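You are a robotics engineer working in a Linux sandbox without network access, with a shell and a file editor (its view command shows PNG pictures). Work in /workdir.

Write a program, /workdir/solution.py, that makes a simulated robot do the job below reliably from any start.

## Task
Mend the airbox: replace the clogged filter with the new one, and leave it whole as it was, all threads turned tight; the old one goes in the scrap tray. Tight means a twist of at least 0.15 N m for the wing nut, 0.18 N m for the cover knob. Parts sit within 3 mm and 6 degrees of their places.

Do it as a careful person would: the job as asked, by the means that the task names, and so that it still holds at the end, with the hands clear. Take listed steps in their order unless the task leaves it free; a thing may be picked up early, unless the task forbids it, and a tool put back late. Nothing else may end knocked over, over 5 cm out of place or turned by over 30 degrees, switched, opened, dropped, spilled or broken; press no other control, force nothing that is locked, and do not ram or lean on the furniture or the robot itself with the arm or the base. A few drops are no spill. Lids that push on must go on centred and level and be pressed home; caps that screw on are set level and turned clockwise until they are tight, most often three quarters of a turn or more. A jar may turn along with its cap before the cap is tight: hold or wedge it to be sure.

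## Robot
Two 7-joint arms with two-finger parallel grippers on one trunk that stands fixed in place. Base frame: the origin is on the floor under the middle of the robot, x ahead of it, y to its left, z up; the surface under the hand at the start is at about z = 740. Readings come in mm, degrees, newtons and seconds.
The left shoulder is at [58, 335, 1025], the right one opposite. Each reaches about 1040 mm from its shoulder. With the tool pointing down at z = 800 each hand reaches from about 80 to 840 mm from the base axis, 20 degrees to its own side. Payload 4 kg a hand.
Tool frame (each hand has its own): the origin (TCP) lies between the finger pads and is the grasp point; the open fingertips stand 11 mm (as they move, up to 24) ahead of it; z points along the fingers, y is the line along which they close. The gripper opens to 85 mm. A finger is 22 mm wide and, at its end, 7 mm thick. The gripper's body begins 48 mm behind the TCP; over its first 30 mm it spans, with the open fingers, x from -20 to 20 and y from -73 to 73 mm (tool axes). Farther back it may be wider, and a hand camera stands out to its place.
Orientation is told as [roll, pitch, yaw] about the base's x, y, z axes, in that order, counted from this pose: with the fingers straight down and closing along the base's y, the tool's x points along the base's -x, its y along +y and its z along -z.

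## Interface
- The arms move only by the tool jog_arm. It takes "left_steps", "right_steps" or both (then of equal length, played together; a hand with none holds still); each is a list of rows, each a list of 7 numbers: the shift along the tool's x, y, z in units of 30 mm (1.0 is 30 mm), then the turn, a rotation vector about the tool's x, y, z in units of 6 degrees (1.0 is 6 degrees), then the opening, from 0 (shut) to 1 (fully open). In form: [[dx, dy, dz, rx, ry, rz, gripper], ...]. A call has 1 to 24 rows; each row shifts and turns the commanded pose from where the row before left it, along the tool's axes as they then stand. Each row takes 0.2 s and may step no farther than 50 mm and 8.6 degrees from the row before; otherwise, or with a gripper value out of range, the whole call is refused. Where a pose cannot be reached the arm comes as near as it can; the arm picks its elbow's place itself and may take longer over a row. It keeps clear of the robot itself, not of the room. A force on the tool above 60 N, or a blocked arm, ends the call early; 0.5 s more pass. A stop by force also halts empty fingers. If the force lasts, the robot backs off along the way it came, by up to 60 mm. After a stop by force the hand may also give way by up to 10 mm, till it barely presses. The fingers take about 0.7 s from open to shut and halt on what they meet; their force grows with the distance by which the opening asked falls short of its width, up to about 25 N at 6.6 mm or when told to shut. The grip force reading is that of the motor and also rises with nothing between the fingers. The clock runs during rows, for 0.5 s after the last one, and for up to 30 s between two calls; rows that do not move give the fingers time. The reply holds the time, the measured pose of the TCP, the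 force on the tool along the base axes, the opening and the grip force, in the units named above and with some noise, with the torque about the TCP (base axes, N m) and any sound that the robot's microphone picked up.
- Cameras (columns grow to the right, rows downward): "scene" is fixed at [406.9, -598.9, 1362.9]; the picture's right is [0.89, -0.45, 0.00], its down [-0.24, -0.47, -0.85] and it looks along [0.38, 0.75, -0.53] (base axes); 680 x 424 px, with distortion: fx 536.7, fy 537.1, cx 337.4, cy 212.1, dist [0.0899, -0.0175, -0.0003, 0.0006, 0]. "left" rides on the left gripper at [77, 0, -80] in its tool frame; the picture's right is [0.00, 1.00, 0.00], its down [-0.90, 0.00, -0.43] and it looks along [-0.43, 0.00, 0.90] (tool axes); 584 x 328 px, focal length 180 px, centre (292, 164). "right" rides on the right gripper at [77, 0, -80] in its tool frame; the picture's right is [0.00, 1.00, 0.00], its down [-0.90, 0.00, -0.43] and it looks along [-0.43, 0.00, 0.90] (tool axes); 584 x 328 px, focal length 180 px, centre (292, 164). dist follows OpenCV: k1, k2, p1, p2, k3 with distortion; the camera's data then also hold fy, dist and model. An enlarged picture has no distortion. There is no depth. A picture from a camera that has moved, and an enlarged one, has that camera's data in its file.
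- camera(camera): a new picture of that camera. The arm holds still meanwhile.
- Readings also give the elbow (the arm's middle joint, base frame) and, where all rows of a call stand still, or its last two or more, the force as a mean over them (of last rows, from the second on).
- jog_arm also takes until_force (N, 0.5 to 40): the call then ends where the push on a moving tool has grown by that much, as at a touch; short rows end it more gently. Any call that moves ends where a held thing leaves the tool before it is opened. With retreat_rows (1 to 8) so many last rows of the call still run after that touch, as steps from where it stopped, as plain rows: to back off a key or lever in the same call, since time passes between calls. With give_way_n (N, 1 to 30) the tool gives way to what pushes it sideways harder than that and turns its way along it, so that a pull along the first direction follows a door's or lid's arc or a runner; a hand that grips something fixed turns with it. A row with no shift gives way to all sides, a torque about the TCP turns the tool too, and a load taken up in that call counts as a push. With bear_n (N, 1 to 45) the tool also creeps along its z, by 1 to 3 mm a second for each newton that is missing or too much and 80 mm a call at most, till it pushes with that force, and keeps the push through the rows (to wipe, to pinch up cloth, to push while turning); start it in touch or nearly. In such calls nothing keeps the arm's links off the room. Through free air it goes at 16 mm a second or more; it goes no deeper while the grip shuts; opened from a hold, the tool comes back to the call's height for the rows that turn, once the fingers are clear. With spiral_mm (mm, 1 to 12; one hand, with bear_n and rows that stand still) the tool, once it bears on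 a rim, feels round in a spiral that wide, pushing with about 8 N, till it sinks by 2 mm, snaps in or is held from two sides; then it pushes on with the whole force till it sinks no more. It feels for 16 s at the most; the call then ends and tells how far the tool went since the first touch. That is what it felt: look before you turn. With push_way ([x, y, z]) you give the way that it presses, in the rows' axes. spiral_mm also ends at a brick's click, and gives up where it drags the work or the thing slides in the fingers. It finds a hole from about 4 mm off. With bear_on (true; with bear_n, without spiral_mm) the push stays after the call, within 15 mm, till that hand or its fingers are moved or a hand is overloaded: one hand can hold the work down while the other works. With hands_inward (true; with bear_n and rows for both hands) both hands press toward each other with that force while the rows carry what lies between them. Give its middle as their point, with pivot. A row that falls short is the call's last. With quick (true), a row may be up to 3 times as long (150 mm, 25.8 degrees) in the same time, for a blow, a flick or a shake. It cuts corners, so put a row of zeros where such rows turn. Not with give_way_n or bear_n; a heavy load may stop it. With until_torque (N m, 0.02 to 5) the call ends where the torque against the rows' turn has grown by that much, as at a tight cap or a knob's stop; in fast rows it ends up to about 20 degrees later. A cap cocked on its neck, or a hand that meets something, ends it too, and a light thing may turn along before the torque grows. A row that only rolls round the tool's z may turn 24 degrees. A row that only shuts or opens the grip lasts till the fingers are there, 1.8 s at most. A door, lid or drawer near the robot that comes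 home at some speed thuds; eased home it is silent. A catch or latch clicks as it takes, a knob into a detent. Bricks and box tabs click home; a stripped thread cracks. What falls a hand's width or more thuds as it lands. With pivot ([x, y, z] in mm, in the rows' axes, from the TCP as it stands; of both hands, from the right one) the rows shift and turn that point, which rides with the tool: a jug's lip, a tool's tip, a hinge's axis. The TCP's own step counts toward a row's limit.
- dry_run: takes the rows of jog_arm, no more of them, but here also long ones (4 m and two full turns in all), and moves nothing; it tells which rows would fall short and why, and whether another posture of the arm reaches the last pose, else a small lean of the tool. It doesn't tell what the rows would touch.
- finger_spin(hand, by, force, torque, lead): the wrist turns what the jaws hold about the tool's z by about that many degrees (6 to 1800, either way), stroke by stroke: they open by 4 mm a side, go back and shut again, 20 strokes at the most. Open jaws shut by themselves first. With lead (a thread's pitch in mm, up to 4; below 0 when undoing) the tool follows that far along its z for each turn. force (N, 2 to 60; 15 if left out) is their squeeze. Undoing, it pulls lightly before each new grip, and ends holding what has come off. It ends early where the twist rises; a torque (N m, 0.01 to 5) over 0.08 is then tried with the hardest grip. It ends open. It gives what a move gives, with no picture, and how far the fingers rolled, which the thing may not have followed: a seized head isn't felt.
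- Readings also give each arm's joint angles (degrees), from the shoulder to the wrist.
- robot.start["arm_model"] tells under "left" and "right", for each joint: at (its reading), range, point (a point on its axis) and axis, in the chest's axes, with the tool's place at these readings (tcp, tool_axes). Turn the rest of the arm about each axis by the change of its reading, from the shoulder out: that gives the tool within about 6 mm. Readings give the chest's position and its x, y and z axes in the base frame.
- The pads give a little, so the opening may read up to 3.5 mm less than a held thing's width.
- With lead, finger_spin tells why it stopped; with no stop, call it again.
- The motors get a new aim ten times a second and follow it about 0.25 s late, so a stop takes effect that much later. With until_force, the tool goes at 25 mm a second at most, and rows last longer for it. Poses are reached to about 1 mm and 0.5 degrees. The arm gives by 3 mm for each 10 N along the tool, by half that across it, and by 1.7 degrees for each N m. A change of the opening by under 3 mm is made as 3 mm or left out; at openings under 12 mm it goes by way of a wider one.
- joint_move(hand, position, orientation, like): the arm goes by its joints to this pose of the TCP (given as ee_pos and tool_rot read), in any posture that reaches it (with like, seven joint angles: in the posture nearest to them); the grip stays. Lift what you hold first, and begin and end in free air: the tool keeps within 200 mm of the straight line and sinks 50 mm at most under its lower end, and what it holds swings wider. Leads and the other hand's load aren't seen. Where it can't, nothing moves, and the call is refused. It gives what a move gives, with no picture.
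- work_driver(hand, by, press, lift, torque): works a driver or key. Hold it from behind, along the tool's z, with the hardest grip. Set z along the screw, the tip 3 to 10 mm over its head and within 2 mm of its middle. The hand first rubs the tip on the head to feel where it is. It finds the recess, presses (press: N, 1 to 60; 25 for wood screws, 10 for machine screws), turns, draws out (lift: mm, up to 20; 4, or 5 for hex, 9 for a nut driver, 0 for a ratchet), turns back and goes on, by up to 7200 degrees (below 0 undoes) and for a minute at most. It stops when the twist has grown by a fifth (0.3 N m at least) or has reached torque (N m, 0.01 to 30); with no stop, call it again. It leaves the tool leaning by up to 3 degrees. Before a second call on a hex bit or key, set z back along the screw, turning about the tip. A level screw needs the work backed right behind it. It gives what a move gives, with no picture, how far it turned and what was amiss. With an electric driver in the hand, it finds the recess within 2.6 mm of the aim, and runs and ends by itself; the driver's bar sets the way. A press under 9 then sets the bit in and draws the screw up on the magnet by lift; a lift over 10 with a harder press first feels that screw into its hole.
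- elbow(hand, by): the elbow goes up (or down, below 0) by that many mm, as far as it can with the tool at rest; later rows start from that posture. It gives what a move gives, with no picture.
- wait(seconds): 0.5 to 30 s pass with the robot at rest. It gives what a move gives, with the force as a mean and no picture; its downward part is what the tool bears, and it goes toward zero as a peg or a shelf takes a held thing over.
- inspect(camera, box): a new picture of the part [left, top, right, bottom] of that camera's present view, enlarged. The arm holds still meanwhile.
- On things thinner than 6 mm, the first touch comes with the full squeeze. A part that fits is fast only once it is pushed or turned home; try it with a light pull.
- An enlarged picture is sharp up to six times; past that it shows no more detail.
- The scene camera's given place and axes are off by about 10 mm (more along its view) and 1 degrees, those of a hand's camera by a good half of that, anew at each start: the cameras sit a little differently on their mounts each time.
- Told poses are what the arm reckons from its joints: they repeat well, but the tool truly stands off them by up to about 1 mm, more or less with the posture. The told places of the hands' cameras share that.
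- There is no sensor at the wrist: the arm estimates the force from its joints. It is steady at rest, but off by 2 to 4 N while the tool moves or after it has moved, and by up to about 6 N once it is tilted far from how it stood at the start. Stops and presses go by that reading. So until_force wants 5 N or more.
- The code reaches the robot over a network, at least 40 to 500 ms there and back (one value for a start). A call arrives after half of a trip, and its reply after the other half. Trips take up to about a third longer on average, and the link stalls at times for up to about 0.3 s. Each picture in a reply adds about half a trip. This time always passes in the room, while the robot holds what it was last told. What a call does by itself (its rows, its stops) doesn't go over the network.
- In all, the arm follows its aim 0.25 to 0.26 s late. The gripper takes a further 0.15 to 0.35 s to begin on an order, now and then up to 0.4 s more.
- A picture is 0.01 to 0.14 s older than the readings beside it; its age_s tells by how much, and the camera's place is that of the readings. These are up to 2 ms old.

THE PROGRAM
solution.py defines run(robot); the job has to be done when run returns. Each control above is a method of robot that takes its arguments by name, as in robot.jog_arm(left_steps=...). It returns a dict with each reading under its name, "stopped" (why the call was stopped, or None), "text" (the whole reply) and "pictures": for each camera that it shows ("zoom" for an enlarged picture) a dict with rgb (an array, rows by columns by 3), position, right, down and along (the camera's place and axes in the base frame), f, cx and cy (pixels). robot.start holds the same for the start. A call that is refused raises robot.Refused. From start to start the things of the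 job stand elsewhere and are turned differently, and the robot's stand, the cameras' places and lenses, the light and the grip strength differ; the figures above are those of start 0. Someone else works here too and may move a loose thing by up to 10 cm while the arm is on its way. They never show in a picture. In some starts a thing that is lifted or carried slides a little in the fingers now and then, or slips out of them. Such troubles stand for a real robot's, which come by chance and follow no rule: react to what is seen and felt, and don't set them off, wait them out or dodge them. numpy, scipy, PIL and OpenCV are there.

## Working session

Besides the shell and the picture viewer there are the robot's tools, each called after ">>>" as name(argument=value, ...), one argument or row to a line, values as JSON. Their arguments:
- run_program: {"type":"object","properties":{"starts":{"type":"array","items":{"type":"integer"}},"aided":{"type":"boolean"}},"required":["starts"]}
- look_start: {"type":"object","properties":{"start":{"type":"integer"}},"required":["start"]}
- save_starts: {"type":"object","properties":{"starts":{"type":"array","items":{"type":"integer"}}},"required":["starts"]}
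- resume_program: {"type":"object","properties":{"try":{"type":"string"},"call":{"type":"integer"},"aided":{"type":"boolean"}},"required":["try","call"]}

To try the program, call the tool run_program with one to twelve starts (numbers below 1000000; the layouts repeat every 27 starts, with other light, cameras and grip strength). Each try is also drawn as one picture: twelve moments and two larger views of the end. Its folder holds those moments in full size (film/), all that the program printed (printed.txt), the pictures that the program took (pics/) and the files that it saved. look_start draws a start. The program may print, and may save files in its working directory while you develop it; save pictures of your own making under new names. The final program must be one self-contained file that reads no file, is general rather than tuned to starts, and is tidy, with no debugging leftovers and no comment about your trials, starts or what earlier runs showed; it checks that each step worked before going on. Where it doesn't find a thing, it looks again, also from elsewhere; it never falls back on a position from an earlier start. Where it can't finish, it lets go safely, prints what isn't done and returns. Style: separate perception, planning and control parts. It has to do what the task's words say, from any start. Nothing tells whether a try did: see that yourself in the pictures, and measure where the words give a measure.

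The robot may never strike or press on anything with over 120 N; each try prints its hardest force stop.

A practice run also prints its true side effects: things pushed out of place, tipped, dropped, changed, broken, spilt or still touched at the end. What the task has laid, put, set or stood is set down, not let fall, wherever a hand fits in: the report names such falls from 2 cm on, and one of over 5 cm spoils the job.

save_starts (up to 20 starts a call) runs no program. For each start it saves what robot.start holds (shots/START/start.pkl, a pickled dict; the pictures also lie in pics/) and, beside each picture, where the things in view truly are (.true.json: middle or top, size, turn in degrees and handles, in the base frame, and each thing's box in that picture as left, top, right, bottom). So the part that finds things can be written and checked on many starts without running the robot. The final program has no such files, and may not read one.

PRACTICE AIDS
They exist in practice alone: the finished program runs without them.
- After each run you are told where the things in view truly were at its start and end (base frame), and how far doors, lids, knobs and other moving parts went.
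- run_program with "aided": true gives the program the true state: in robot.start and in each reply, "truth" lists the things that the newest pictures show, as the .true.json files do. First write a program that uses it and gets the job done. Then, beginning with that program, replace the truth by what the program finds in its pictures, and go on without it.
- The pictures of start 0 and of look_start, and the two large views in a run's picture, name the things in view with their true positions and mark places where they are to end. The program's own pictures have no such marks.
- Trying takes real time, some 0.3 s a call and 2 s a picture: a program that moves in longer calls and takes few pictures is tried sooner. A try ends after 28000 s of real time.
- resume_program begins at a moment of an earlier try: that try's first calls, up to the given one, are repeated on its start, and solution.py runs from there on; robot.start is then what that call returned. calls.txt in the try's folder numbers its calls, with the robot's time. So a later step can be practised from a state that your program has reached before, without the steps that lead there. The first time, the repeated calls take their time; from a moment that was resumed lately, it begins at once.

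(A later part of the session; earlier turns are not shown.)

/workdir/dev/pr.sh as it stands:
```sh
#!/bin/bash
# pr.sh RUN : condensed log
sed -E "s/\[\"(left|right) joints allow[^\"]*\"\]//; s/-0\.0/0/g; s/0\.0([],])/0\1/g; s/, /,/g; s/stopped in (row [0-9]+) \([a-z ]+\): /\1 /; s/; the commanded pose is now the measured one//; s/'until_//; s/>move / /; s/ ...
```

```bash
cd /workdir; chmod +x dev/pr.sh; dev/pr.sh 015 | sed -n 1,150p | cut -c1-200
```

```text
   LOC #4 survey>scan>look cover ok shares [0.84,0.58,0.52] col 0.92 pose [597.97,51.86,780.83,06,0.02,89.81] TRUE [600,50] 770.0 -90.0 0
   LOC #5 survey>scan>look new filter ok shares [0.95,0.95,0.94] col 1.0 pose [678.4,-109.24,752.3,0.02,02,-61.47] TRUE [681.0,-111.0] 740.0 -61.0 0
   LOC #6 survey>scan>look scrap tray ok shares [0.99,0.97,0.97] col 1.0 pose [717.98,248.58,738.78,0.03,0,-75.81] TRUE [710,248.0] 740.0 -75.0 0
#8 t5 r survey>park n1 d[0,0,0] r0 g85  -> [430.6,-162.2,1075.0] [0,-0.1,0] F[0,-0.3,0] Mz0.00 w85.1 j7 142  
#9 t8 r survey>park>travel n9 d[37.7,-236.0,-44.9] r-63 g85  -> [349.1,-400.3,1029.7] [0.2,-0.1,-62.4] F[0,0.4,1.1] Mz0.03 w85.1 j7 131  
#10 t10 l survey>measure_airbox>hand_over>travel n7 d[45.8,-209.7,-123.0] r42 g85  -> [597.5,50.5,944.0] [0.2,0,42.3] F[-0.6,1.2,0.6] Mz01 w85.1 j7 95  
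#11 t10 l survey>measure_airbox n1 d[0,0,0] r-0 g85  -> [597.7,52.1,944.6] [0,0,42.4] F[-0.6,1.1,1.1] Mz07 w85.1 j7 95  
   LOC #13 survey>measure_airbox cover ok shares [0.91,0.91,0.47] col 0.91 pose [596.93,50.22,779.94,0.05,0.03,-90.55] TRUE [600,50] 770.0 -90.0 0
   LOC #13 survey>measure_airbox cover knob ok shares [0.76,0.23,0.23] col 1.0 pose [596.93,50.27,877.15,0.05,0.03,-90.3] TRUE [600,50] 868.0 -90.0 0
#14 t14 l survey>measure_airbox>hand_over>travel n10 d[-1.9,0.2,-14.6] r70 g85  -> [597.1,50.2,930.4] [0.2,0,112.3] F[1.0,0.3,1.2] Mz07 w85.1 j7 32  
#15 t15 l survey>measure_airbox n1 d[0,0,0] r-0 g85  -> [597.2,50.3,930] [0.2,-0.1,112.2] F[1.1,0.4,1.3] Mz07 w85.1 j7 32  
   LOC #17 survey>measure_airbox cover NONE shares [0.52,0.41,0.35] col 0.87 pose [598.93,46.98,771.61,0.01,0,-94.69] TRUE [600,50] 770.0 -90.0 0
#18 t18 l survey>measure_airbox>hand_over>travel n10 d[0.2,0.2,15.0] r75 g85  -> [597.0,49.7,945.1] [-0.1,0.2,-172.9] F[-0.2,1.0,0.2] Mz08 w85.1 j7 -36  
#19 t19 l survey>measure_airbox n1 d[0,0,0] r-0 g85  -> [597.4,50.2,945.1] [-0.1,0.2,-172.9] F[-0.2,0.8,0.3] Mz-0.14 w85.1 j7 -36  
   LOC #21 survey>measure_airbox cover ok shares [0.95,0.58,0.55] col 0.91 pose [602.51,47.47,780.08,03,0,-90.31] TRUE [600,50] 770.0 -90.0 0
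   LOC #21 survey>measure_airbox cover knob ok shares [0.87,0.32,0.16] col 1.0 pose [602.76,47.46,877.78,03,01,-90.21] TRUE [600,50] 868.0 -90.0 0
#22 t23 l survey>measure_airbox>hand_over>travel n11 d[-2.0,5.2,-20.1] r75 g85  -> [602.6,46.6,924.5] [-0.1,-0.2,-98.2] F[0.5,0.3,0.1] Mz0.08 w85.1 j7 -104  
#23 t24 l survey>measure_airbox n1 d[0,0,0] r-0 g85  -> [602.8,47.3,925.1] [-0.1,-0.2,-98.1] F[0.3,1.0,-0.5] Mz0.04 w85.1 j7 -104  
   LOC #25 survey>measure_airbox cover ok shares [0.9] col 0.91 pose [603.0,51.46,780.07,0,03,-90.63] TRUE [600,50] 770.0 -90.0 0
   LOC #25 survey>measure_airbox cover knob ok shares [0.78,0.31,0.23] col 1.0 pose [603.04,51.35,877.16,0,03,-90.38] TRUE [600,50] 868.0 -90.0 0
#26 t28 l survey>measure_airbox>hand_over>travel n15 d[-1.9,-2.9,29.9] r-109 g85  -> [602.6,51.7,955.3] [0,0.2,152.5] F[-0.3,1.1,-1.7] Mz02 w85.1 j7 -4  
#27 t29 l survey>measure_airbox n1 d[0,0,0] r-0 g85  -> [602.6,51.6,954.9] [0,0.2,152.7] F[-0.3,1.1,-1.6] Mz03 w85.1 j7 -4  
   LOC #29 survey>measure_airbox cover ok shares [0.88,0.88,0.53] col 0.94 pose [600.32,46.55,780.19,04,0.01,-90.06] TRUE [600,50] 770.0 -90.0 0
   LOC #29 survey>measure_airbox cover knob ok shares [0.89,0.27,0.24] col 1.0 pose [600.53,46.38,877.87,04,0.01,-90.3] TRUE [600,50] 868.0 -90.0 0
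   CAL [-3.36,-0.8,9.68,0.52,0.25,-0.45] {'cover': [600.02,49.68,770,0,0,-89.89],'cover knob': [600.01,49.7,868.0,0,0,-89.81]} 0.36
done: find the airbox,the new filter and the tray
#30 t32 l set_aside>take_off>open n2 d[0,0,0] r-0 g52  -> [602.6,51.5,955.1] [0,0.2,152.7] F[-0.3,1.1,-1.6] Mz04 w52.4 j7 -4  
#31 t33 l set_aside>take_off>find_on_stud>hand_over>travel n1 d[1.6,2.8,-26.1] r-0 g52  -> [599.3,50,928.7] [0,-0.2,152.2] F[-0.3,0,-0.6] Mz-0.10 w52.4 j7 -4  
   LOC #32 set_aside>take_off>find_on_stud>look cover knob ok shares [0.77,0.25,0.17] col 1.0 pose [600,50.11,867.58,0,0,-89.92] TRUE [600,50] 868.0 -90.0 0
#33 t37 l set_aside>take_off>unscrew>grasp>travel n17 d[-0.3,-0.6,0] r-122 g52  -> [600.3,50.1,928.5] [-0.2,-0.4,30.3] F[-0.1,0.8,0.2] Mz06 w52.4 j7 106  
#34 t38 l set_aside>take_off>unscrew>grasp n1 d[-0.5,-0.2,-12.9] r-0 g52  -> [600.1,49.5,916.1] [0.1,0.4,29.9] F[-0.8,0.2,-0.1] Mz03 w52.4 j7 106  
#35 t40 l set_aside>take_off>unscrew>grasp n5 d[0.1,0.2,-22.5] r0 g52 {force': 12} -> [599.5,49.0,893.5] [0.3,-0.1,30.5] F[-0.9,-0.2,0.2] Mz0.01 w52.4 j7 104  
#36 t41 l set_aside>take_off>unscrew>grasp>settle n2 d[0.5,0.2,0] r-0 g52  -> [599.6,49.2,893.6] [0.3,-0.1,30.5] F[-0.9,-0.1,0.3] Mz0.00 w52.4 j7 104  
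#37 t42 l set_aside>take_off>unscrew>grasp>settle n2 d[0.4,0.1,0] r-0 g52  -> [600,50.1,893.5] [0.3,-0.1,30.5] F[0.2,0.3,0.5] Mz05 w52.4 j7 104  
#38 t43 l set_aside>take_off>unscrew>grasp>shut_on n2 d[0,0,0] r-0 g0  -> [600.1,49.8,893.6] [0.3,-0.1,30.5] F[0.9,-1.5,0] Mz05 w33.3 j7 104  
#39 t49 l set_aside>take_off>unscrew>stroke>spin n24 d[0,0,0] r142 g0  -> [599.4,49.9,894.0] [0.1,-0.1,171.8] F[-0.5,0.5,-1.4] Mz03 w33.3 j7 -22  
#40 t54 l set_aside>take_off>unscrew>stroke>spin n21 d[0,0,3.5] r100 g0  -> [599.7,49.6,894.2] [0,-0.1,-87.6] F[-0.7,-2.4,-5.3] Mz06 w33.3 j7 -111  
#41 t56 l set_aside>take_off>unscrew>regrip>open n2 d[0,0,0] r-0 g52  -> [599.8,49.6,894.3] [0,-0.1,-87.6] F[-0.8,0.7,-0.6] Mz02 w52.1 j7 -111  
#42 t60 l set_aside>take_off>unscrew>regrip>spin n13 d[0,0,0] r-240 g52  -> [600,50.5,897.3] [-0.1,-0.2,31.7] F[-0.5,0.2,-0.4] Mz09 w52.1 j7 95  
#43 t61 l set_aside>take_off>unscrew>regrip>settle n2 d[-0.3,-0.4,-1.8] r0 g52  -> [600.5,49.7,895.3] [0,-0.2,32.0] F[-0.6,-0.3,-0.3] Mz-0.15 w52.1 j7 95  
#44 t62 l set_aside>take_off>unscrew>regrip>settle n2 d[-0.3,0.2,-0.6] r0 g52  -> [599.5,49.7,895.2] [0,-0.2,32.0] F[-0.2,0.8,-0.4] Mz02 w52.1 j7 95  
#45 t63 l set_aside>take_off>unscrew>regrip>settle n2 d[0.3,-0.2,-0.6] r0 g52  -> [599.7,49.6,893.7] [0,-0.2,32.0] F[0.1,0.8,0.2] Mz0.09 w52.1 j7 95  
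#46 t65 l set_aside>take_off>unscrew>regrip>shut_on n2 d[0,0,0] r-0 g0  -> [599.6,49.7,893.9] [0.1,-0.1,31.9] F[0.4,0.5,0.4] Mz0.10 w33.3 j7 95  
#47 t70 l set_aside>take_off>unscrew>stroke>spin n17 d[0,0,3.5] r240 g0  -> [599.7,50.3,894.5] [0.1,0,-87.4] F[-1.9,1.0,-5.4] Mz0.04 w33.3 j7 -93  
#48 t72 l set_aside>take_off>unscrew>regrip>open n2 d[0,0,0] r-0 g52  -> [599.7,50.3,894.6] [0.1,0,-87.3] F[0,0.4,-0.7] Mz03 w52.1 j7 -93  
#49 t76 l set_aside>take_off>unscrew>regrip>spin n13 d[0,0,0] r-240 g52  -> [600.1,49.7,897.6] [0.3,-0.2,32.4] F[-0.6,0.4,0] Mz05 w52.1 j7 93  
#50 t77 l set_aside>take_off>unscrew>regrip>settle n2 d[-0.1,0,-1.6] r-0 g52  -> [600,49.6,896.2] [0.3,-0.2,32.5] F[-1.2,0.4,0.3] Mz0.06 w52.1 j7 93  
#51 t78 l set_aside>take_off>unscrew>regrip>settle n2 d[0,0,-0.8] r0 g52  -> [600.1,49.5,895.0] [0.3,-0.2,32.5] F[-1.2,-0.2,0.6] Mz0.04 w52.1 j7 93  
#52 t80 l set_aside>take_off>unscrew>regrip>shut_on n2 d[0,0,0] r-0 g0  -> [599.9,49.8,895.0] [0.4,-0.2,32.5] F[-2.3,1.3,1.0] Mz02 w32.5 j7 93  
#53 t85 l set_aside>take_off>unscrew>stroke>spin n16 d[0,0,3.5] r240 g0  -> [599.7,49.8,895.6] [0.3,0,-88.0] F[-0.8,1.6,-9.1] Mz0.09 w32.5 j7 -91  
#54 t87 l set_aside>take_off>unscrew>regrip>open n2 d[0,0,0] r-0 g52  -> [599.7,49.7,895.7] [0.3,0,-88.0] F[-0.7,0.5,-0.6] Mz0.03 w52.1 j7 -91  
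#55 t91 l set_aside>take_off>unscrew>regrip>spin n13 d[0,0,0] r-240 g52  -> [600.1,50.1,898.6] [-0.1,-0.3,32.0] F[-0.2,-0.7,-0.8] Mz-0.11 w52.1 j7 93  
#56 t92 l set_aside>take_off>unscrew>regrip>settle n2 d[-0.2,-0.2,-1.8] r-0 g52  -> [599.4,48.9,897.0] [-0.1,-0.3,32.2] F[0.1,-0.5,-0.8] Mz03 w51.5 j7 93  
#57 t93 l set_aside>take_off>unscrew>regrip>settle n2 d[0.6,0.2,-0.9] r0 g52  -> [600,50,896.1] [-0.1,-0.3,32.3] F[-0.3,-0.7,-1.2] Mz06 w51.5 j7 93  
#58 t95 l set_aside>take_off>unscrew>regrip>shut_on n2 d[0,0,0] r-0 g0  -> [600,49.9,896.1] [-0.1,-0.3,32.3] F[-0.2,-0.5,-1.0] Mz05 w33.3 j7 93  
#59 t100 l set_aside>take_off>unscrew>stroke>spin n16 d[0,0,3.5] r240 g0  -> [600,49.8,896.7] [0,0,-87.8] F[1.0,1.0,-8.8] Mz0.13 w33.3 j7 -92  
#60 t102 l set_aside>take_off>unscrew>regrip>open n2 d[0,0,0] r-0 g52  -> [600,49.8,896.7] [0,0,-87.8] F[0.5,1.8,-1.4] Mz0.03 w52.1 j7 -92  
#61 t106 l set_aside>take_off>unscrew>regrip>spin n12 d[0,0,0] r-240 g52  -> [600.3,49.6,900.1] [-0.1,-0.1,32.1] F[-0.1,1.3,-2.0] Mz07 w52.1 j7 93  
#62 t107 l set_aside>take_off>unscrew>regrip>settle n2 d[-0.1,0.1,-2.3] r0 g52  -> [600.4,49.6,897.2] [0,-0.1,32.4] F[0.3,1.7,-1.4] Mz01 w52.1 j7 92  
#63 t108 l set_aside>take_off>unscrew>regrip>settle n2 d[-0.2,0.2,-0.6] r0 g52  -> [600.2,49.7,896.1] [0,-0.1,32.4] F[0.4,1.2,-1.0] Mz0.01 w52.1 j7 92  
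#64 t110 l set_aside>take_off>unscrew>regrip>shut_on n2 d[0,0,0] r-0 g0  -> [600,50,896.2] [0.1,0,32.4] F[0.6,0.5,-0.8] Mz0.02 w33.3 j7 92  
#65 t114 l set_aside>take_off>unscrew>stroke>spin n16 d[0,0,3.5] r240 g0  -> [599.8,49.7,896.8] [0,0.1,-87.9] F[2.3,1.8,-8.5] Mz0.11 w33.3 j7 -91  
#66 t116 l set_aside>take_off>unscrew>regrip>open n2 d[0,0,0] r-0 g52  -> [599.8,49.7,896.9] [0.1,0.1,-87.9] F[0.5,0.9,-0.5] Mz01 w52.1 j7 -91  
#67 t121 l set_aside>take_off>unscrew>regrip>spin n13 d[0,0,0] r-240 g52  -> [600.3,49.9,900] [-0.1,0,32.1] F[0.8,-1.3,-0.7] Mz05 w52.1 j7 94  
#68 t122 l set_aside>take_off>unscrew>regrip>settle n2 d[-0.2,0,-1.8] r-0 g52  -> [599.3,50,898.2] [0,-0.1,32.2] F[0.3,-1.7,0.1] Mz03 w52.1 j7 94  
#69 t123 l set_aside>take_off>unscrew>regrip>settle n2 d[0.3,-0.4,-0.8] r-0 g52  -> [600.2,49.3,897.1] [-0.1,0,32.2] F[-0.1,-1.0,0.9] Mz0.05 w52.1 j7 94  
#70 t124 l set_aside>take_off>unscrew>regrip>settle n2 d[0,0.3,-0.1] r0 g52  -> [600.2,49.4,897.3] [-0.1,-0.1,32.2] F[-0.1,-1.1,1.0] Mz0.04 w52.1 j7 94  
#71 t126 l set_aside>take_off>unscrew>regrip>shut_on n2 d[0,0,0] r-0 g0  -> [599.7,49.8,897.5] [-0.1,-0.1,32.2] F[-0.4,-0.9,0.9] Mz0.01 w32.8 j7 94  
#72 t131 l set_aside>take_off>unscrew>stroke>spin n17 d[0,0,3.5] r240 g0  -> [599.7,49.9,898.2] [-0.1,-0.1,-88.0] F[0.1,0.8,-5.6] Mz0.02 w32.8 j7 -94  
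#73 t133 l set_aside>take_off>unscrew>regrip>open n2 d[0,0,0] r-0 g52  -> [599.8,49.9,898.3] [0,-0.1,-88.0] F[-0.6,1.4,-1.1] Mz04 w52.1 j7 -94  
#74 t137 l set_aside>take_off>unscrew>regrip>spin n12 d[0,0,0] r-240 g52  -> [600.3,50.2,900.1] [0,-0.1,31.7] F[-0.5,1.6,-2.1] Mz01 w52.1 j7 94  
#75 t138 l set_aside>take_off>unscrew>regrip>settle n2 d[-0.3,-0.2,-1.5] r0 g52  -> [599.9,49.9,899.1] [0,-0.2,32.0] F[-0.5,1.4,-1.9] Mz03 w52.1 j7 94  
#76 t139 l set_aside>take_off>unscrew>regrip>settle n2 d[0,-0.1,-0.9] r0 g52  -> [599.9,49.9,898.0] [0,-0.2,32.0] F[-0.5,0.7,-1.3] Mz04 w52.1 j7 94  
#77 t141 l set_aside>take_off>unscrew>regrip>shut_on n2 d[0,0,0] r-0 g0  -> [599.9,49.8,898.1] [0,-0.2,32.0] F[-0.5,0.7,-1.1] Mz03 w33.3 j7 94  
#78 t146 l set_aside>take_off>unscrew>stroke>spin n17 d[0,0,3.5] r240 g0  -> [599.8,49.7,898.9] [0,0,-87.5] F[0.9,0.1,-7.6] Mz0.18 w33.3 j7 -92  
#79 t147 l set_aside>take_off>unscrew>regrip>open n2 d[0,0,0] r-0 g52  -> [599.8,49.7,898.9] [0,0,-87.5] F[-0.1,0.8,-0.7] Mz0.11 w52.4 j7 -92  
#80 t152 l set_aside>take_off>unscrew>regrip>spin n13 d[0,0,0] r-240 g52  -> [599.9,49.0,902.0] [-0.1,-0.4,32.1] F[0.3,0.8,-1.2] Mz02 w52.4 j7 95  
#81 t153 l set_aside>take_off>unscrew>regrip>settle n2 d[0.3,0.3,-2.2] r-0 g52  -> [600,50.3,899.6] [-0.1,-0.4,32.4] F[0.2,0.3,-0.4] Mz-0.10 w52.4 j7 94  
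#82 t154 l set_aside>take_off>unscrew>regrip>settle n2 d[-0.2,-0.3,-0.8] r-0 g52  -> [599.6,49.0,898.3] [-0.1,-0.4,32.3] F[0.5,0.7,0.1] Mz07 w52.4 j7 94  
#83 t155 l set_aside>take_off>unscrew>regrip>settle n2 d[0.4,0.2,0] r0 g52  -> [600,50.2,898.6] [-0.1,-0.4,32.4] F[1.3,0.7,0.3] Mz0.00 w52.4 j7 94  
#84 t156 l set_aside>take_off>unscrew>regrip>settle n2 d[-0.2,-0.3,-0.2] r-0 g52  -> [600,50.1,898.6] [-0.1,-0.4,32.4] F[1.2,0.8,0.3] Mz0.00 w52.4 j7 94  
#85 t158 l set_aside>take_off>unscrew>regrip>shut_on n2 d[0,0,0] r-0 g0  -> [599.8,49.9,898.7] [-0.1,-0.4,32.4] F[0.9,2.1,-0.3] Mz03 w33.3 j7 94  
#86 t162 l set_aside>take_off>unscrew>stroke>spin n16 d[0,0,3.5] r240 g0  -> [599.8,49.7,899.0] [0,-0.1,-87.6] F[0.1,2.2,-6.6] Mz0.05 w33.3 j7 -93  
#87 t164 l set_aside>take_off>unscrew>regrip>open n2 d[0,0,0] r-0 g52  -> [599.8,49.7,899.1] [0,-0.1,-87.7] F[0.4,1.5,0.6] Mz08 w52.1 j7 -93  
#88 t168 l set_aside>take_off>unscrew>regrip>spin n12 d[0,0,0] r-240 g52  -> [600.9,49.7,902.6] [0,-0.2,32.2] F[-0.7,-0.6,0] Mz05 w52.1 j7 93  
#89 t169 l set_aside>take_off>unscrew>regrip>settle n2 d[-0.5,0.3,-2.2] r-0 g52  -> [599.6,50,900] [0.1,-0.2,32.5] F[-0.1,-1.0,-0.6] Mz03 w52.1 j7 93  
#90 t170 l set_aside>take_off>unscrew>regrip>settle n2 d[0.1,-0.3,-0.6] r0 g52  -> [599.6,49.9,900.1] [0.1,-0.2,32.5] F[-0.1,-1.0,-0.6] Mz03 w52.1 j7 93  
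#91 t172 l set_aside>take_off>unscrew>regrip>settle n2 d[0.1,-0.2,-0.7] r0 g52  -> [599.9,48.6,898.7] [0.1,-0.2,32.5] F[0,0,-0.5] Mz04 w52.1 j7 93  
#92 t173 l set_aside>take_off>unscrew>regrip>settle n2 d[0.4,0.5,0.1] r0 g52  -> [600.3,49.7,898.9] [0.1,-0.2,32.5] F[-0.4,0,-0.1] Mz0.01 w52.1 j7 93  
#93 t174 l set_aside>take_off>unscrew>regrip>shut_on n2 d[0,0,0] r-0 g0  -> [600.1,49.9,899.0] [0.2,-0.2,32.5] F[-1.0,0.9,-0.2] Mz0.04 w32.5 j7 93  
#94 t179 l set_aside>take_off>unscrew>stroke>spin n16 d[0,0,3.5] r240 g0  -> [600.3,49.3,902.7] [0.1,0,-87.9] F[0.2,0.7,-2.8] Mz-0.13 w32.5 j7 -91  
#95 t180 l set_aside>take_off n3 d[0,0,11.3] r0 g0 {force': 15} -> [600.7,49.8,913.9] [0.2,0,-87.9] F[0.3,1.3,-1.6] Mz09 w32.5 j7 -92  
   LOC #96 set_aside>take_off>check_hold cover knob ok shares [0.72,0.57,0.36] col 1.0 pose [600.98,47.65,886.01,0.08,-1.51,-87.89] inhand [2.32,0.01,-27.53,05,-1.41,02] TRUE [601.0,50] 888.0 -88.0 0
#97 t184 l set_aside>put_down>travel n15 d[-68.2,-112.5,0.7] r-107 g0  -> [570.9,199.7,913.9] [0,1.4,165.2] F[0.7,0.3,-0.7] Mz-0.13 w32.5 j7 25  
#98 t186 l set_aside>put_down>travel n4 d[1.7,-0.1,-96.3] r0 g0  -> [571.6,200.2,817.2] [-0.1,1.3,165.3] F[-1.0,-0.5,0.3] Mz07 w32.5 j7 30  
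#99 t188 l set_aside>put_down n8 d[0.7,0.6,-37.6] r-0 g0 {force': 8} -> [571.4,198.8,779.2] [-0.1,1.3,165.3] F[0.6,0.7,-1.2] Mz06 w32.5 j7 31  
#100 t192 l set_aside>put_down>shift n14 d[0.4,0,-16.6] r-0 g0 {force': 6} -> [571.6,198.4,765.8] [-0.1,1.3,165.3] F[0.1,1.1,0.3] Mz0.03 w32.5 j7 31 STOP row 14 the force on the tool changed by as muc
#101 t194 l set_aside>put_down>open n2 d[0,0,0] r-0 g52  -> [571.7,198.3,765.8] [-0.1,1.3,165.3] F[0.1,0.9,0.1] Mz0.03 w52.1 j7 31  
#102 t194 l set_aside>put_down n2 d[-1.5,-0.1,64.2] r-0 g52  -> [571.3,198.8,830.2] [-0.1,1.4,165.3] F[0,-0.3,-2.4] Mz0.05 w52.1 j7 28  
done: take off the cover knob
#103 t196 l set_aside>take_off>open n2 d[0,0,0] r-0 g56  -> [572.1,199.2,829.7] [0.2,1.3,165.2] F[-0.7,0.8,-2.1] Mz0.13 w56.0 j7 28  
#104 t197 l set_aside>take_off>find_on_stud>hand_over>travel n3 d[-1.8,0.3,80.2] r0 g56  -> [572.3,199.5,910.3] [0.2,1.3,165.2] F[0.8,0.9,-0.9] Mz0.00 w56.0 j7 24  
#105 t199 l set_aside>take_off>find_on_stud>hand_over>travel n4 d[-76.4,131.5,1.5] r-13 g56  -> [599.0,49.3,911.8] [-0.4,-0.1,152.3] F[-0.2,1.2,-0.3] Mz03 w56.0 j7 18  
   LOC #106 set_aside>take_off>find_on_stud>look cover ok shares [0.96,0.58,0.57] col 1.0 pose [600.18,49.7,770.18,03,0,-89.81] TRUE [600,50] 770.0 -90.0 0
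#107 t202 l set_aside>take_off>grasp>travel n9 d[-0.3,-1.1,0] r-62 g56  -> [600.4,49.4,913.4] [0,0.2,90] F[1.1,-0.1,-1.5] Mz07 w56.0 j7 74  
#108 t203 l set_aside>take_off>grasp n1 d[0.4,0.2,-17.2] r0 g56  -> [600.2,49.8,895.2] [0.1,0.3,90.1] F[-0.2,2.0,0] Mz03 w56.0 j7 75  
#109 t204 l set_aside>take_off>grasp n4 d[0,0,-17.0] r0 g56 {force': 12} -> [600,49.9,878.6] [-0.2,-0.2,90.1] F[1.2,-0.6,0.5] Mz0.06 w56.0 j7 74  
#110 t206 l set_aside>take_off>grasp>shut_on n2 d[0,0,0] r-0 g0  -> [600,49.8,878.7] [-0.2,-0.2,90.1] F[1.4,-0.3,0.2] Mz0.03 w38.1 j7 74  
#111 t212 l set_aside>take_off n24 d[0.4,-0.4,117.8] r0 g0 {force': 15} -> [599.6,49.6,996.0] [-0.2,-0.1,90.1] F[-0.3,0.9,-3.4] Mz09 w38.1 j7 72  
   LOC #112 set_aside>take_off>check_hold cover ok shares [0.82,0.81] col 1.0 pose [598.39,49.15,887.31,-0.12,0,-83.38] inhand [0.1,2.09,-108.55,-0.26,-0.18,-173.55] TRUE [600,50] 887.0 -90.0 0
#113 t214 l set_aside>put_down>travel n9 d[169.6,64.3,-1.6] r67 g0  -> [450.4,171.1,994.6] [-0.1,-0.5,157.6] F[1.0,1.0,-1.5] Mz07 w38.1 j7 18  
#114 t216 l set_aside>put_down>travel n4 d[-1.2,-0.2,-96.0] r-0 g0  -> [452.2,171.2,898.9] [-0.1,0,157.0] F[-0.6,0.3,-1.3] Mz0.03 w38.1 j7 24  
#115 t218 l set_aside>put_down n8 d[1.0,0.4,-38.3] r0 g0 {force': 8} -> [450.4,170.8,860.1] [-0.6,-0.1,157.0] F[-0.5,0.1,-0.6] Mz04 w38.1 j7 26  
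#116 t222 l set_aside>put_down>shift n14 d[0,0.2,-16.5] r-0 g0 {force': 6} -> [451.5,171.7,848.7] [-0.3,-0.2,156.9] F[0,-0.2,0.2] Mz01 w38.1 j7 28 STOP row 13 the force on the tool changed by as much 
#117 t223 l set_aside>put_down>open n2 d[0,0,0] r-0 g56  -> [451.1,170.6,848.7] [-0.3,-0.2,156.9] F[0.5,0,0] Mz02 w56.8 j7 28  
#118 t224 l set_aside>put_down n2 d[0.2,-0.2,45.0] r0 g56  -> [450.6,170.8,894.3] [-0.3,-0.1,156.9] F[0.2,0,-2.1] Mz0.03 w56.8 j7 24  
done: take off the cover
#119 t226 l set_aside>take_off>open n2 d[0,0,0] r-0 g50  -> [450.7,170.8,894.0] [-0.3,-0.1,156.9] F[0.3,0,-2.1] Mz0.03 w49.6 j7 24  
#120 t227 l set_aside>take_off>find_on_stud>hand_over>travel n5 d[-187.0,43.9,19.4] r-7 g50  -> [601.0,50.6,912.4] [-0.2,-0.3,150.3] F[-0.9,0.5,-0.5] Mz0.03 w49.6 j7 18  
   LOC #121 set_aside>take_off>find_on_stud>look wing nut ok shares [0.89,0.45,0.36] col 1.0 pose [600.77,49.58,830.94,0,0,-89.77] TRUE [600,50] 830.0 -90.0 0
#122 t230 l set_aside>take_off>unscrew>grasp>travel n9 d[-0.2,1.3,0] r-60 g50  -> [600,49.6,912.2] [0,-0.1,90.2] F[1.4,1.0,0.1] Mz0.03 w49.6 j7 73  
#123 t231 l set_aside>take_off>unscrew>grasp n2 d[0.1,0,-35.3] r0 g50  -> [600.1,49.3,876.6] [0.1,-0.1,90.3] F[-0.7,1.3,1.5] Mz0.10 w49.6 j7 73  
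#124 t233 l set_aside>take_off>unscrew>grasp n4 d[0.4,0.1,-19.7] r-0 g50 {force': 12} -> [600,49.6,856.7] [-0.1,0.5,90.3] F[1.2,0.5,-0.9] Mz0.09 w49.6 j7 75  
#125 t235 l set_aside>take_off>unscrew>grasp>shut_on n2 d[0,0,0] r-0 g0  -> [599.9,49.6,857.1] [-0.1,0.5,90.3] F[1.3,0.2,-0.4] Mz0.06 w16.8 j7 75  
#126 t240 l set_aside>take_off>unscrew>stroke>spin n24 d[0,0,0] r140 g0  -> [600,50.2,857.4] [0.3,-0.1,-129.5] F[-0.6,0.1,0] Mz05 w15.7 j7 -52  
#127 t242 l set_aside>take_off>unscrew>stroke>spin n6 d[0,0,3.5] r12 g0  -> [599.9,50.3,857.4] [0.3,-0.1,-118.0] F[1.0,0.5,-7.5] Mz-0.10 w15.7 j7 -62  
#128 t244 l set_aside>take_off>unscrew>regrip>open n2 d[0,0,0] r-0 g50  -> [599.9,50.3,857.4] [0.4,-0.1,-118.0] F[-0.8,0.6,-1.1] Mz-0.14 w50.1 j7 -62  
#129 t247 l set_aside>take_off>unscrew>regrip>spin n9 d[0,0,0] r-180 g50  -> [600.2,49.6,860.2] [-0.4,0.3,61.6] F[0.1,1.6,-0.9] Mz0.04 w50.1 j7 59  
#130 t248 l set_aside>take_off>unscrew>regrip>settle n2 d[0,0.1,-1.6] r-0 g50  -> [600,49.3,859.0] [-0.4,0.3,61.9] F[0.1,1.8,-0.2] Mz03 w50.1 j7 58  
#131 t249 l set_aside>take_off>unscrew>regrip>settle n2 d[0.2,0.1,-0.9] r-0 g50  -> [600.3,50.2,858.0] [-0.4,0.3,61.9] F[-0.5,1.0,0.2] Mz03 w50.1 j7 58  
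#132 t250 l set_aside>take_off>unscrew>regrip>settle n2 d[-0.3,0,-0.3] r-0 g50  -> [599.7,49.2,858.0] [-0.4,0.3,61.9] F[-0.5,1.0,-0.5] Mz0.01 w50.1 j7 58  
#133 t251 l set_aside>take_off>unscrew>regrip>settle n2 d[0.4,0,-0.3] r-0 g50  -> [600.4,50.2,858.1] [-0.4,0.3,61.9] F[-0.2,0.6,-1.1] Mz0.05 w50.1 j7 58  
#134 t252 l set_aside>take_off>unscrew>regrip>settle n2 d[-0.4,0.1,-0.4] r-0 g50  -> [600.1,50,856.9] [-0.4,0.3,61.9] F[-0.1,0.3,0.3] Mz05 w50.1 j7 58  
#135 t254 l set_aside>take_off>unscrew>regrip>shut_on n2 d[0,0,0] r-0 g0  -> [599.7,49.9,856.9] [-0.4,0.3,61.9] F[-0.2,-0.2,0.1] Mz04 w15.7 j7 58  
#136 t258 l set_aside>take_off>unscrew>stroke>spin n14 d[0,0,3.5] r180 g0  -> [599.6,50.1,857.3] [0.3,-0.2,-117.5] F[1.4,2.0,-6.5] Mz0.02 w15.7 j7 -60  
#137 t260 l set_aside>take_off>unscrew>regrip>open n2 d[0,0,0] r-0 g50  -> [599.6,50.1,857.3] [0.3,-0.2,-117.6] F[-0.1,1.2,-0.2] Mz09 w50.1 j7 -60  
#138 t263 l set_aside>take_off>unscrew>regrip>spin n9 d[0,0,0] r-180 g50  -> [600.4,50.1,861.2] [-0.5,0.3,62.2] F[1.3,1.1,-0.9] Mz01 w50.1 j7 61  
#139 t264 l set_aside>take_off>unscrew>regrip>settle n2 d[-0.3,0.1,-1.9] r-0 g50  -> [599.5,49.2,858.8] [-0.5,0.3,62.4] F[0.4,0,0.4] Mz0.08 w50.1 j7 60  
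#140 t265 l set_aside>take_off>unscrew>regrip>settle n2 d[0.4,-0.1,-0.4] r0 g50  -> [600,50.1,857.8] [-0.5,0.3,62.5] F[0.6,-0.1,-0.1] Mz0.09 w50.1 j7 60  
#141 t267 l set_aside>take_off>unscrew>regrip>shut_on n2 d[0,0,0] r-0 g0  -> [599.7,50.1,857.9] [-0.4,0.3,62.5] F[-0.5,0.2,-0.2] Mz0.08 w15.7 j7 60  
#142 t271 l set_aside>take_off>unscrew>stroke>spin n13 d[0,0,3.5] r180 g0  -> [599.5,49.8,858.6] [0,0,-117.9] F[1.5,0.9,-10.4] Mz0.02 w15.7 j7 -60  
#143 t274 l set_aside>take_off>unscrew>regrip>open n2 d[0,0,0] r-0 g50  -> [599.5,49.9,858.5] [0,0,-117.9] F[0.1,0.4,-2.6] Mz02 w50.1 j7 -60  
#144 t277 l set_aside>take_off>unscrew>regrip>spin n10 d[0,0,0] r-180 g50  -> [600.2,50.2,861.3] [-0.4,0.1,62.1] F[-0.1,1.3,0.3] Mz0.02 w50.1 j7 58  
#145 t278 l set_aside>take_off>unscrew>regrip>settle n2 d[-0.3,0,-1.5] r-0 g50  -> [599.3,49.1,860.6] [-0.5,0.1,62.3] F[0.6,0.7,1.4] Mz0.03 w50.1 j7 57  
#146 t279 l set_aside>take_off>unscrew>regrip>settle n2 d[0.5,-0.2,-1.1] r-0 g50  -> [599.7,50,859.1] [-0.5,0.1,62.3] F[0.9,-0.2,1.3] Mz0.06 w50.1 j7 57  
#147 t280 l set_aside>take_off>unscrew>regrip>settle n2 d[-0.1,-0.2,-0.2] r-0 g50  -> [599.7,49.9,859.3] [-0.5,0.1,62.3] F[1.0,-0.2,1.2] Mz0.07 w50.1 j7 57  
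#148 t282 l set_aside>take_off>unscrew>regrip>shut_on n2 d[0,0,0] r-0 g0  -> [599.6,49.9,859.3] [-0.5,0.1,62.3] F[0.8,0.2,1.0] Mz0.07 w15.7 j7 57  
#149 t286 l set_aside>take_off>unscrew>stroke>spin n13 d[0,0,3.5] r180 g0  -> [599.6,49.7,859.7] [0.1,-0.2,-117.8] F[0,1.7,-8.3] Mz0.03 w15.7 j7 -64  
#150 t288 l set_aside>take_off>unscrew>regrip>open n2 d[0,0,0] r-0 g50  -> [599.6,49.7,859.6] [0.2,-0.2,-117.9] F[0.4,1.5,0.2] Mz0.07 w50.1 j7 -63  
#151 t290 l set_aside>take_off>unscrew>regrip>spin n9 d[0,0,0] r-180 g50  -> [600.1,50.1,862.9] [-0.5,0,62.2] F[0.7,1.8,1.3] Mz0.03 w50.1 j7 57  
```

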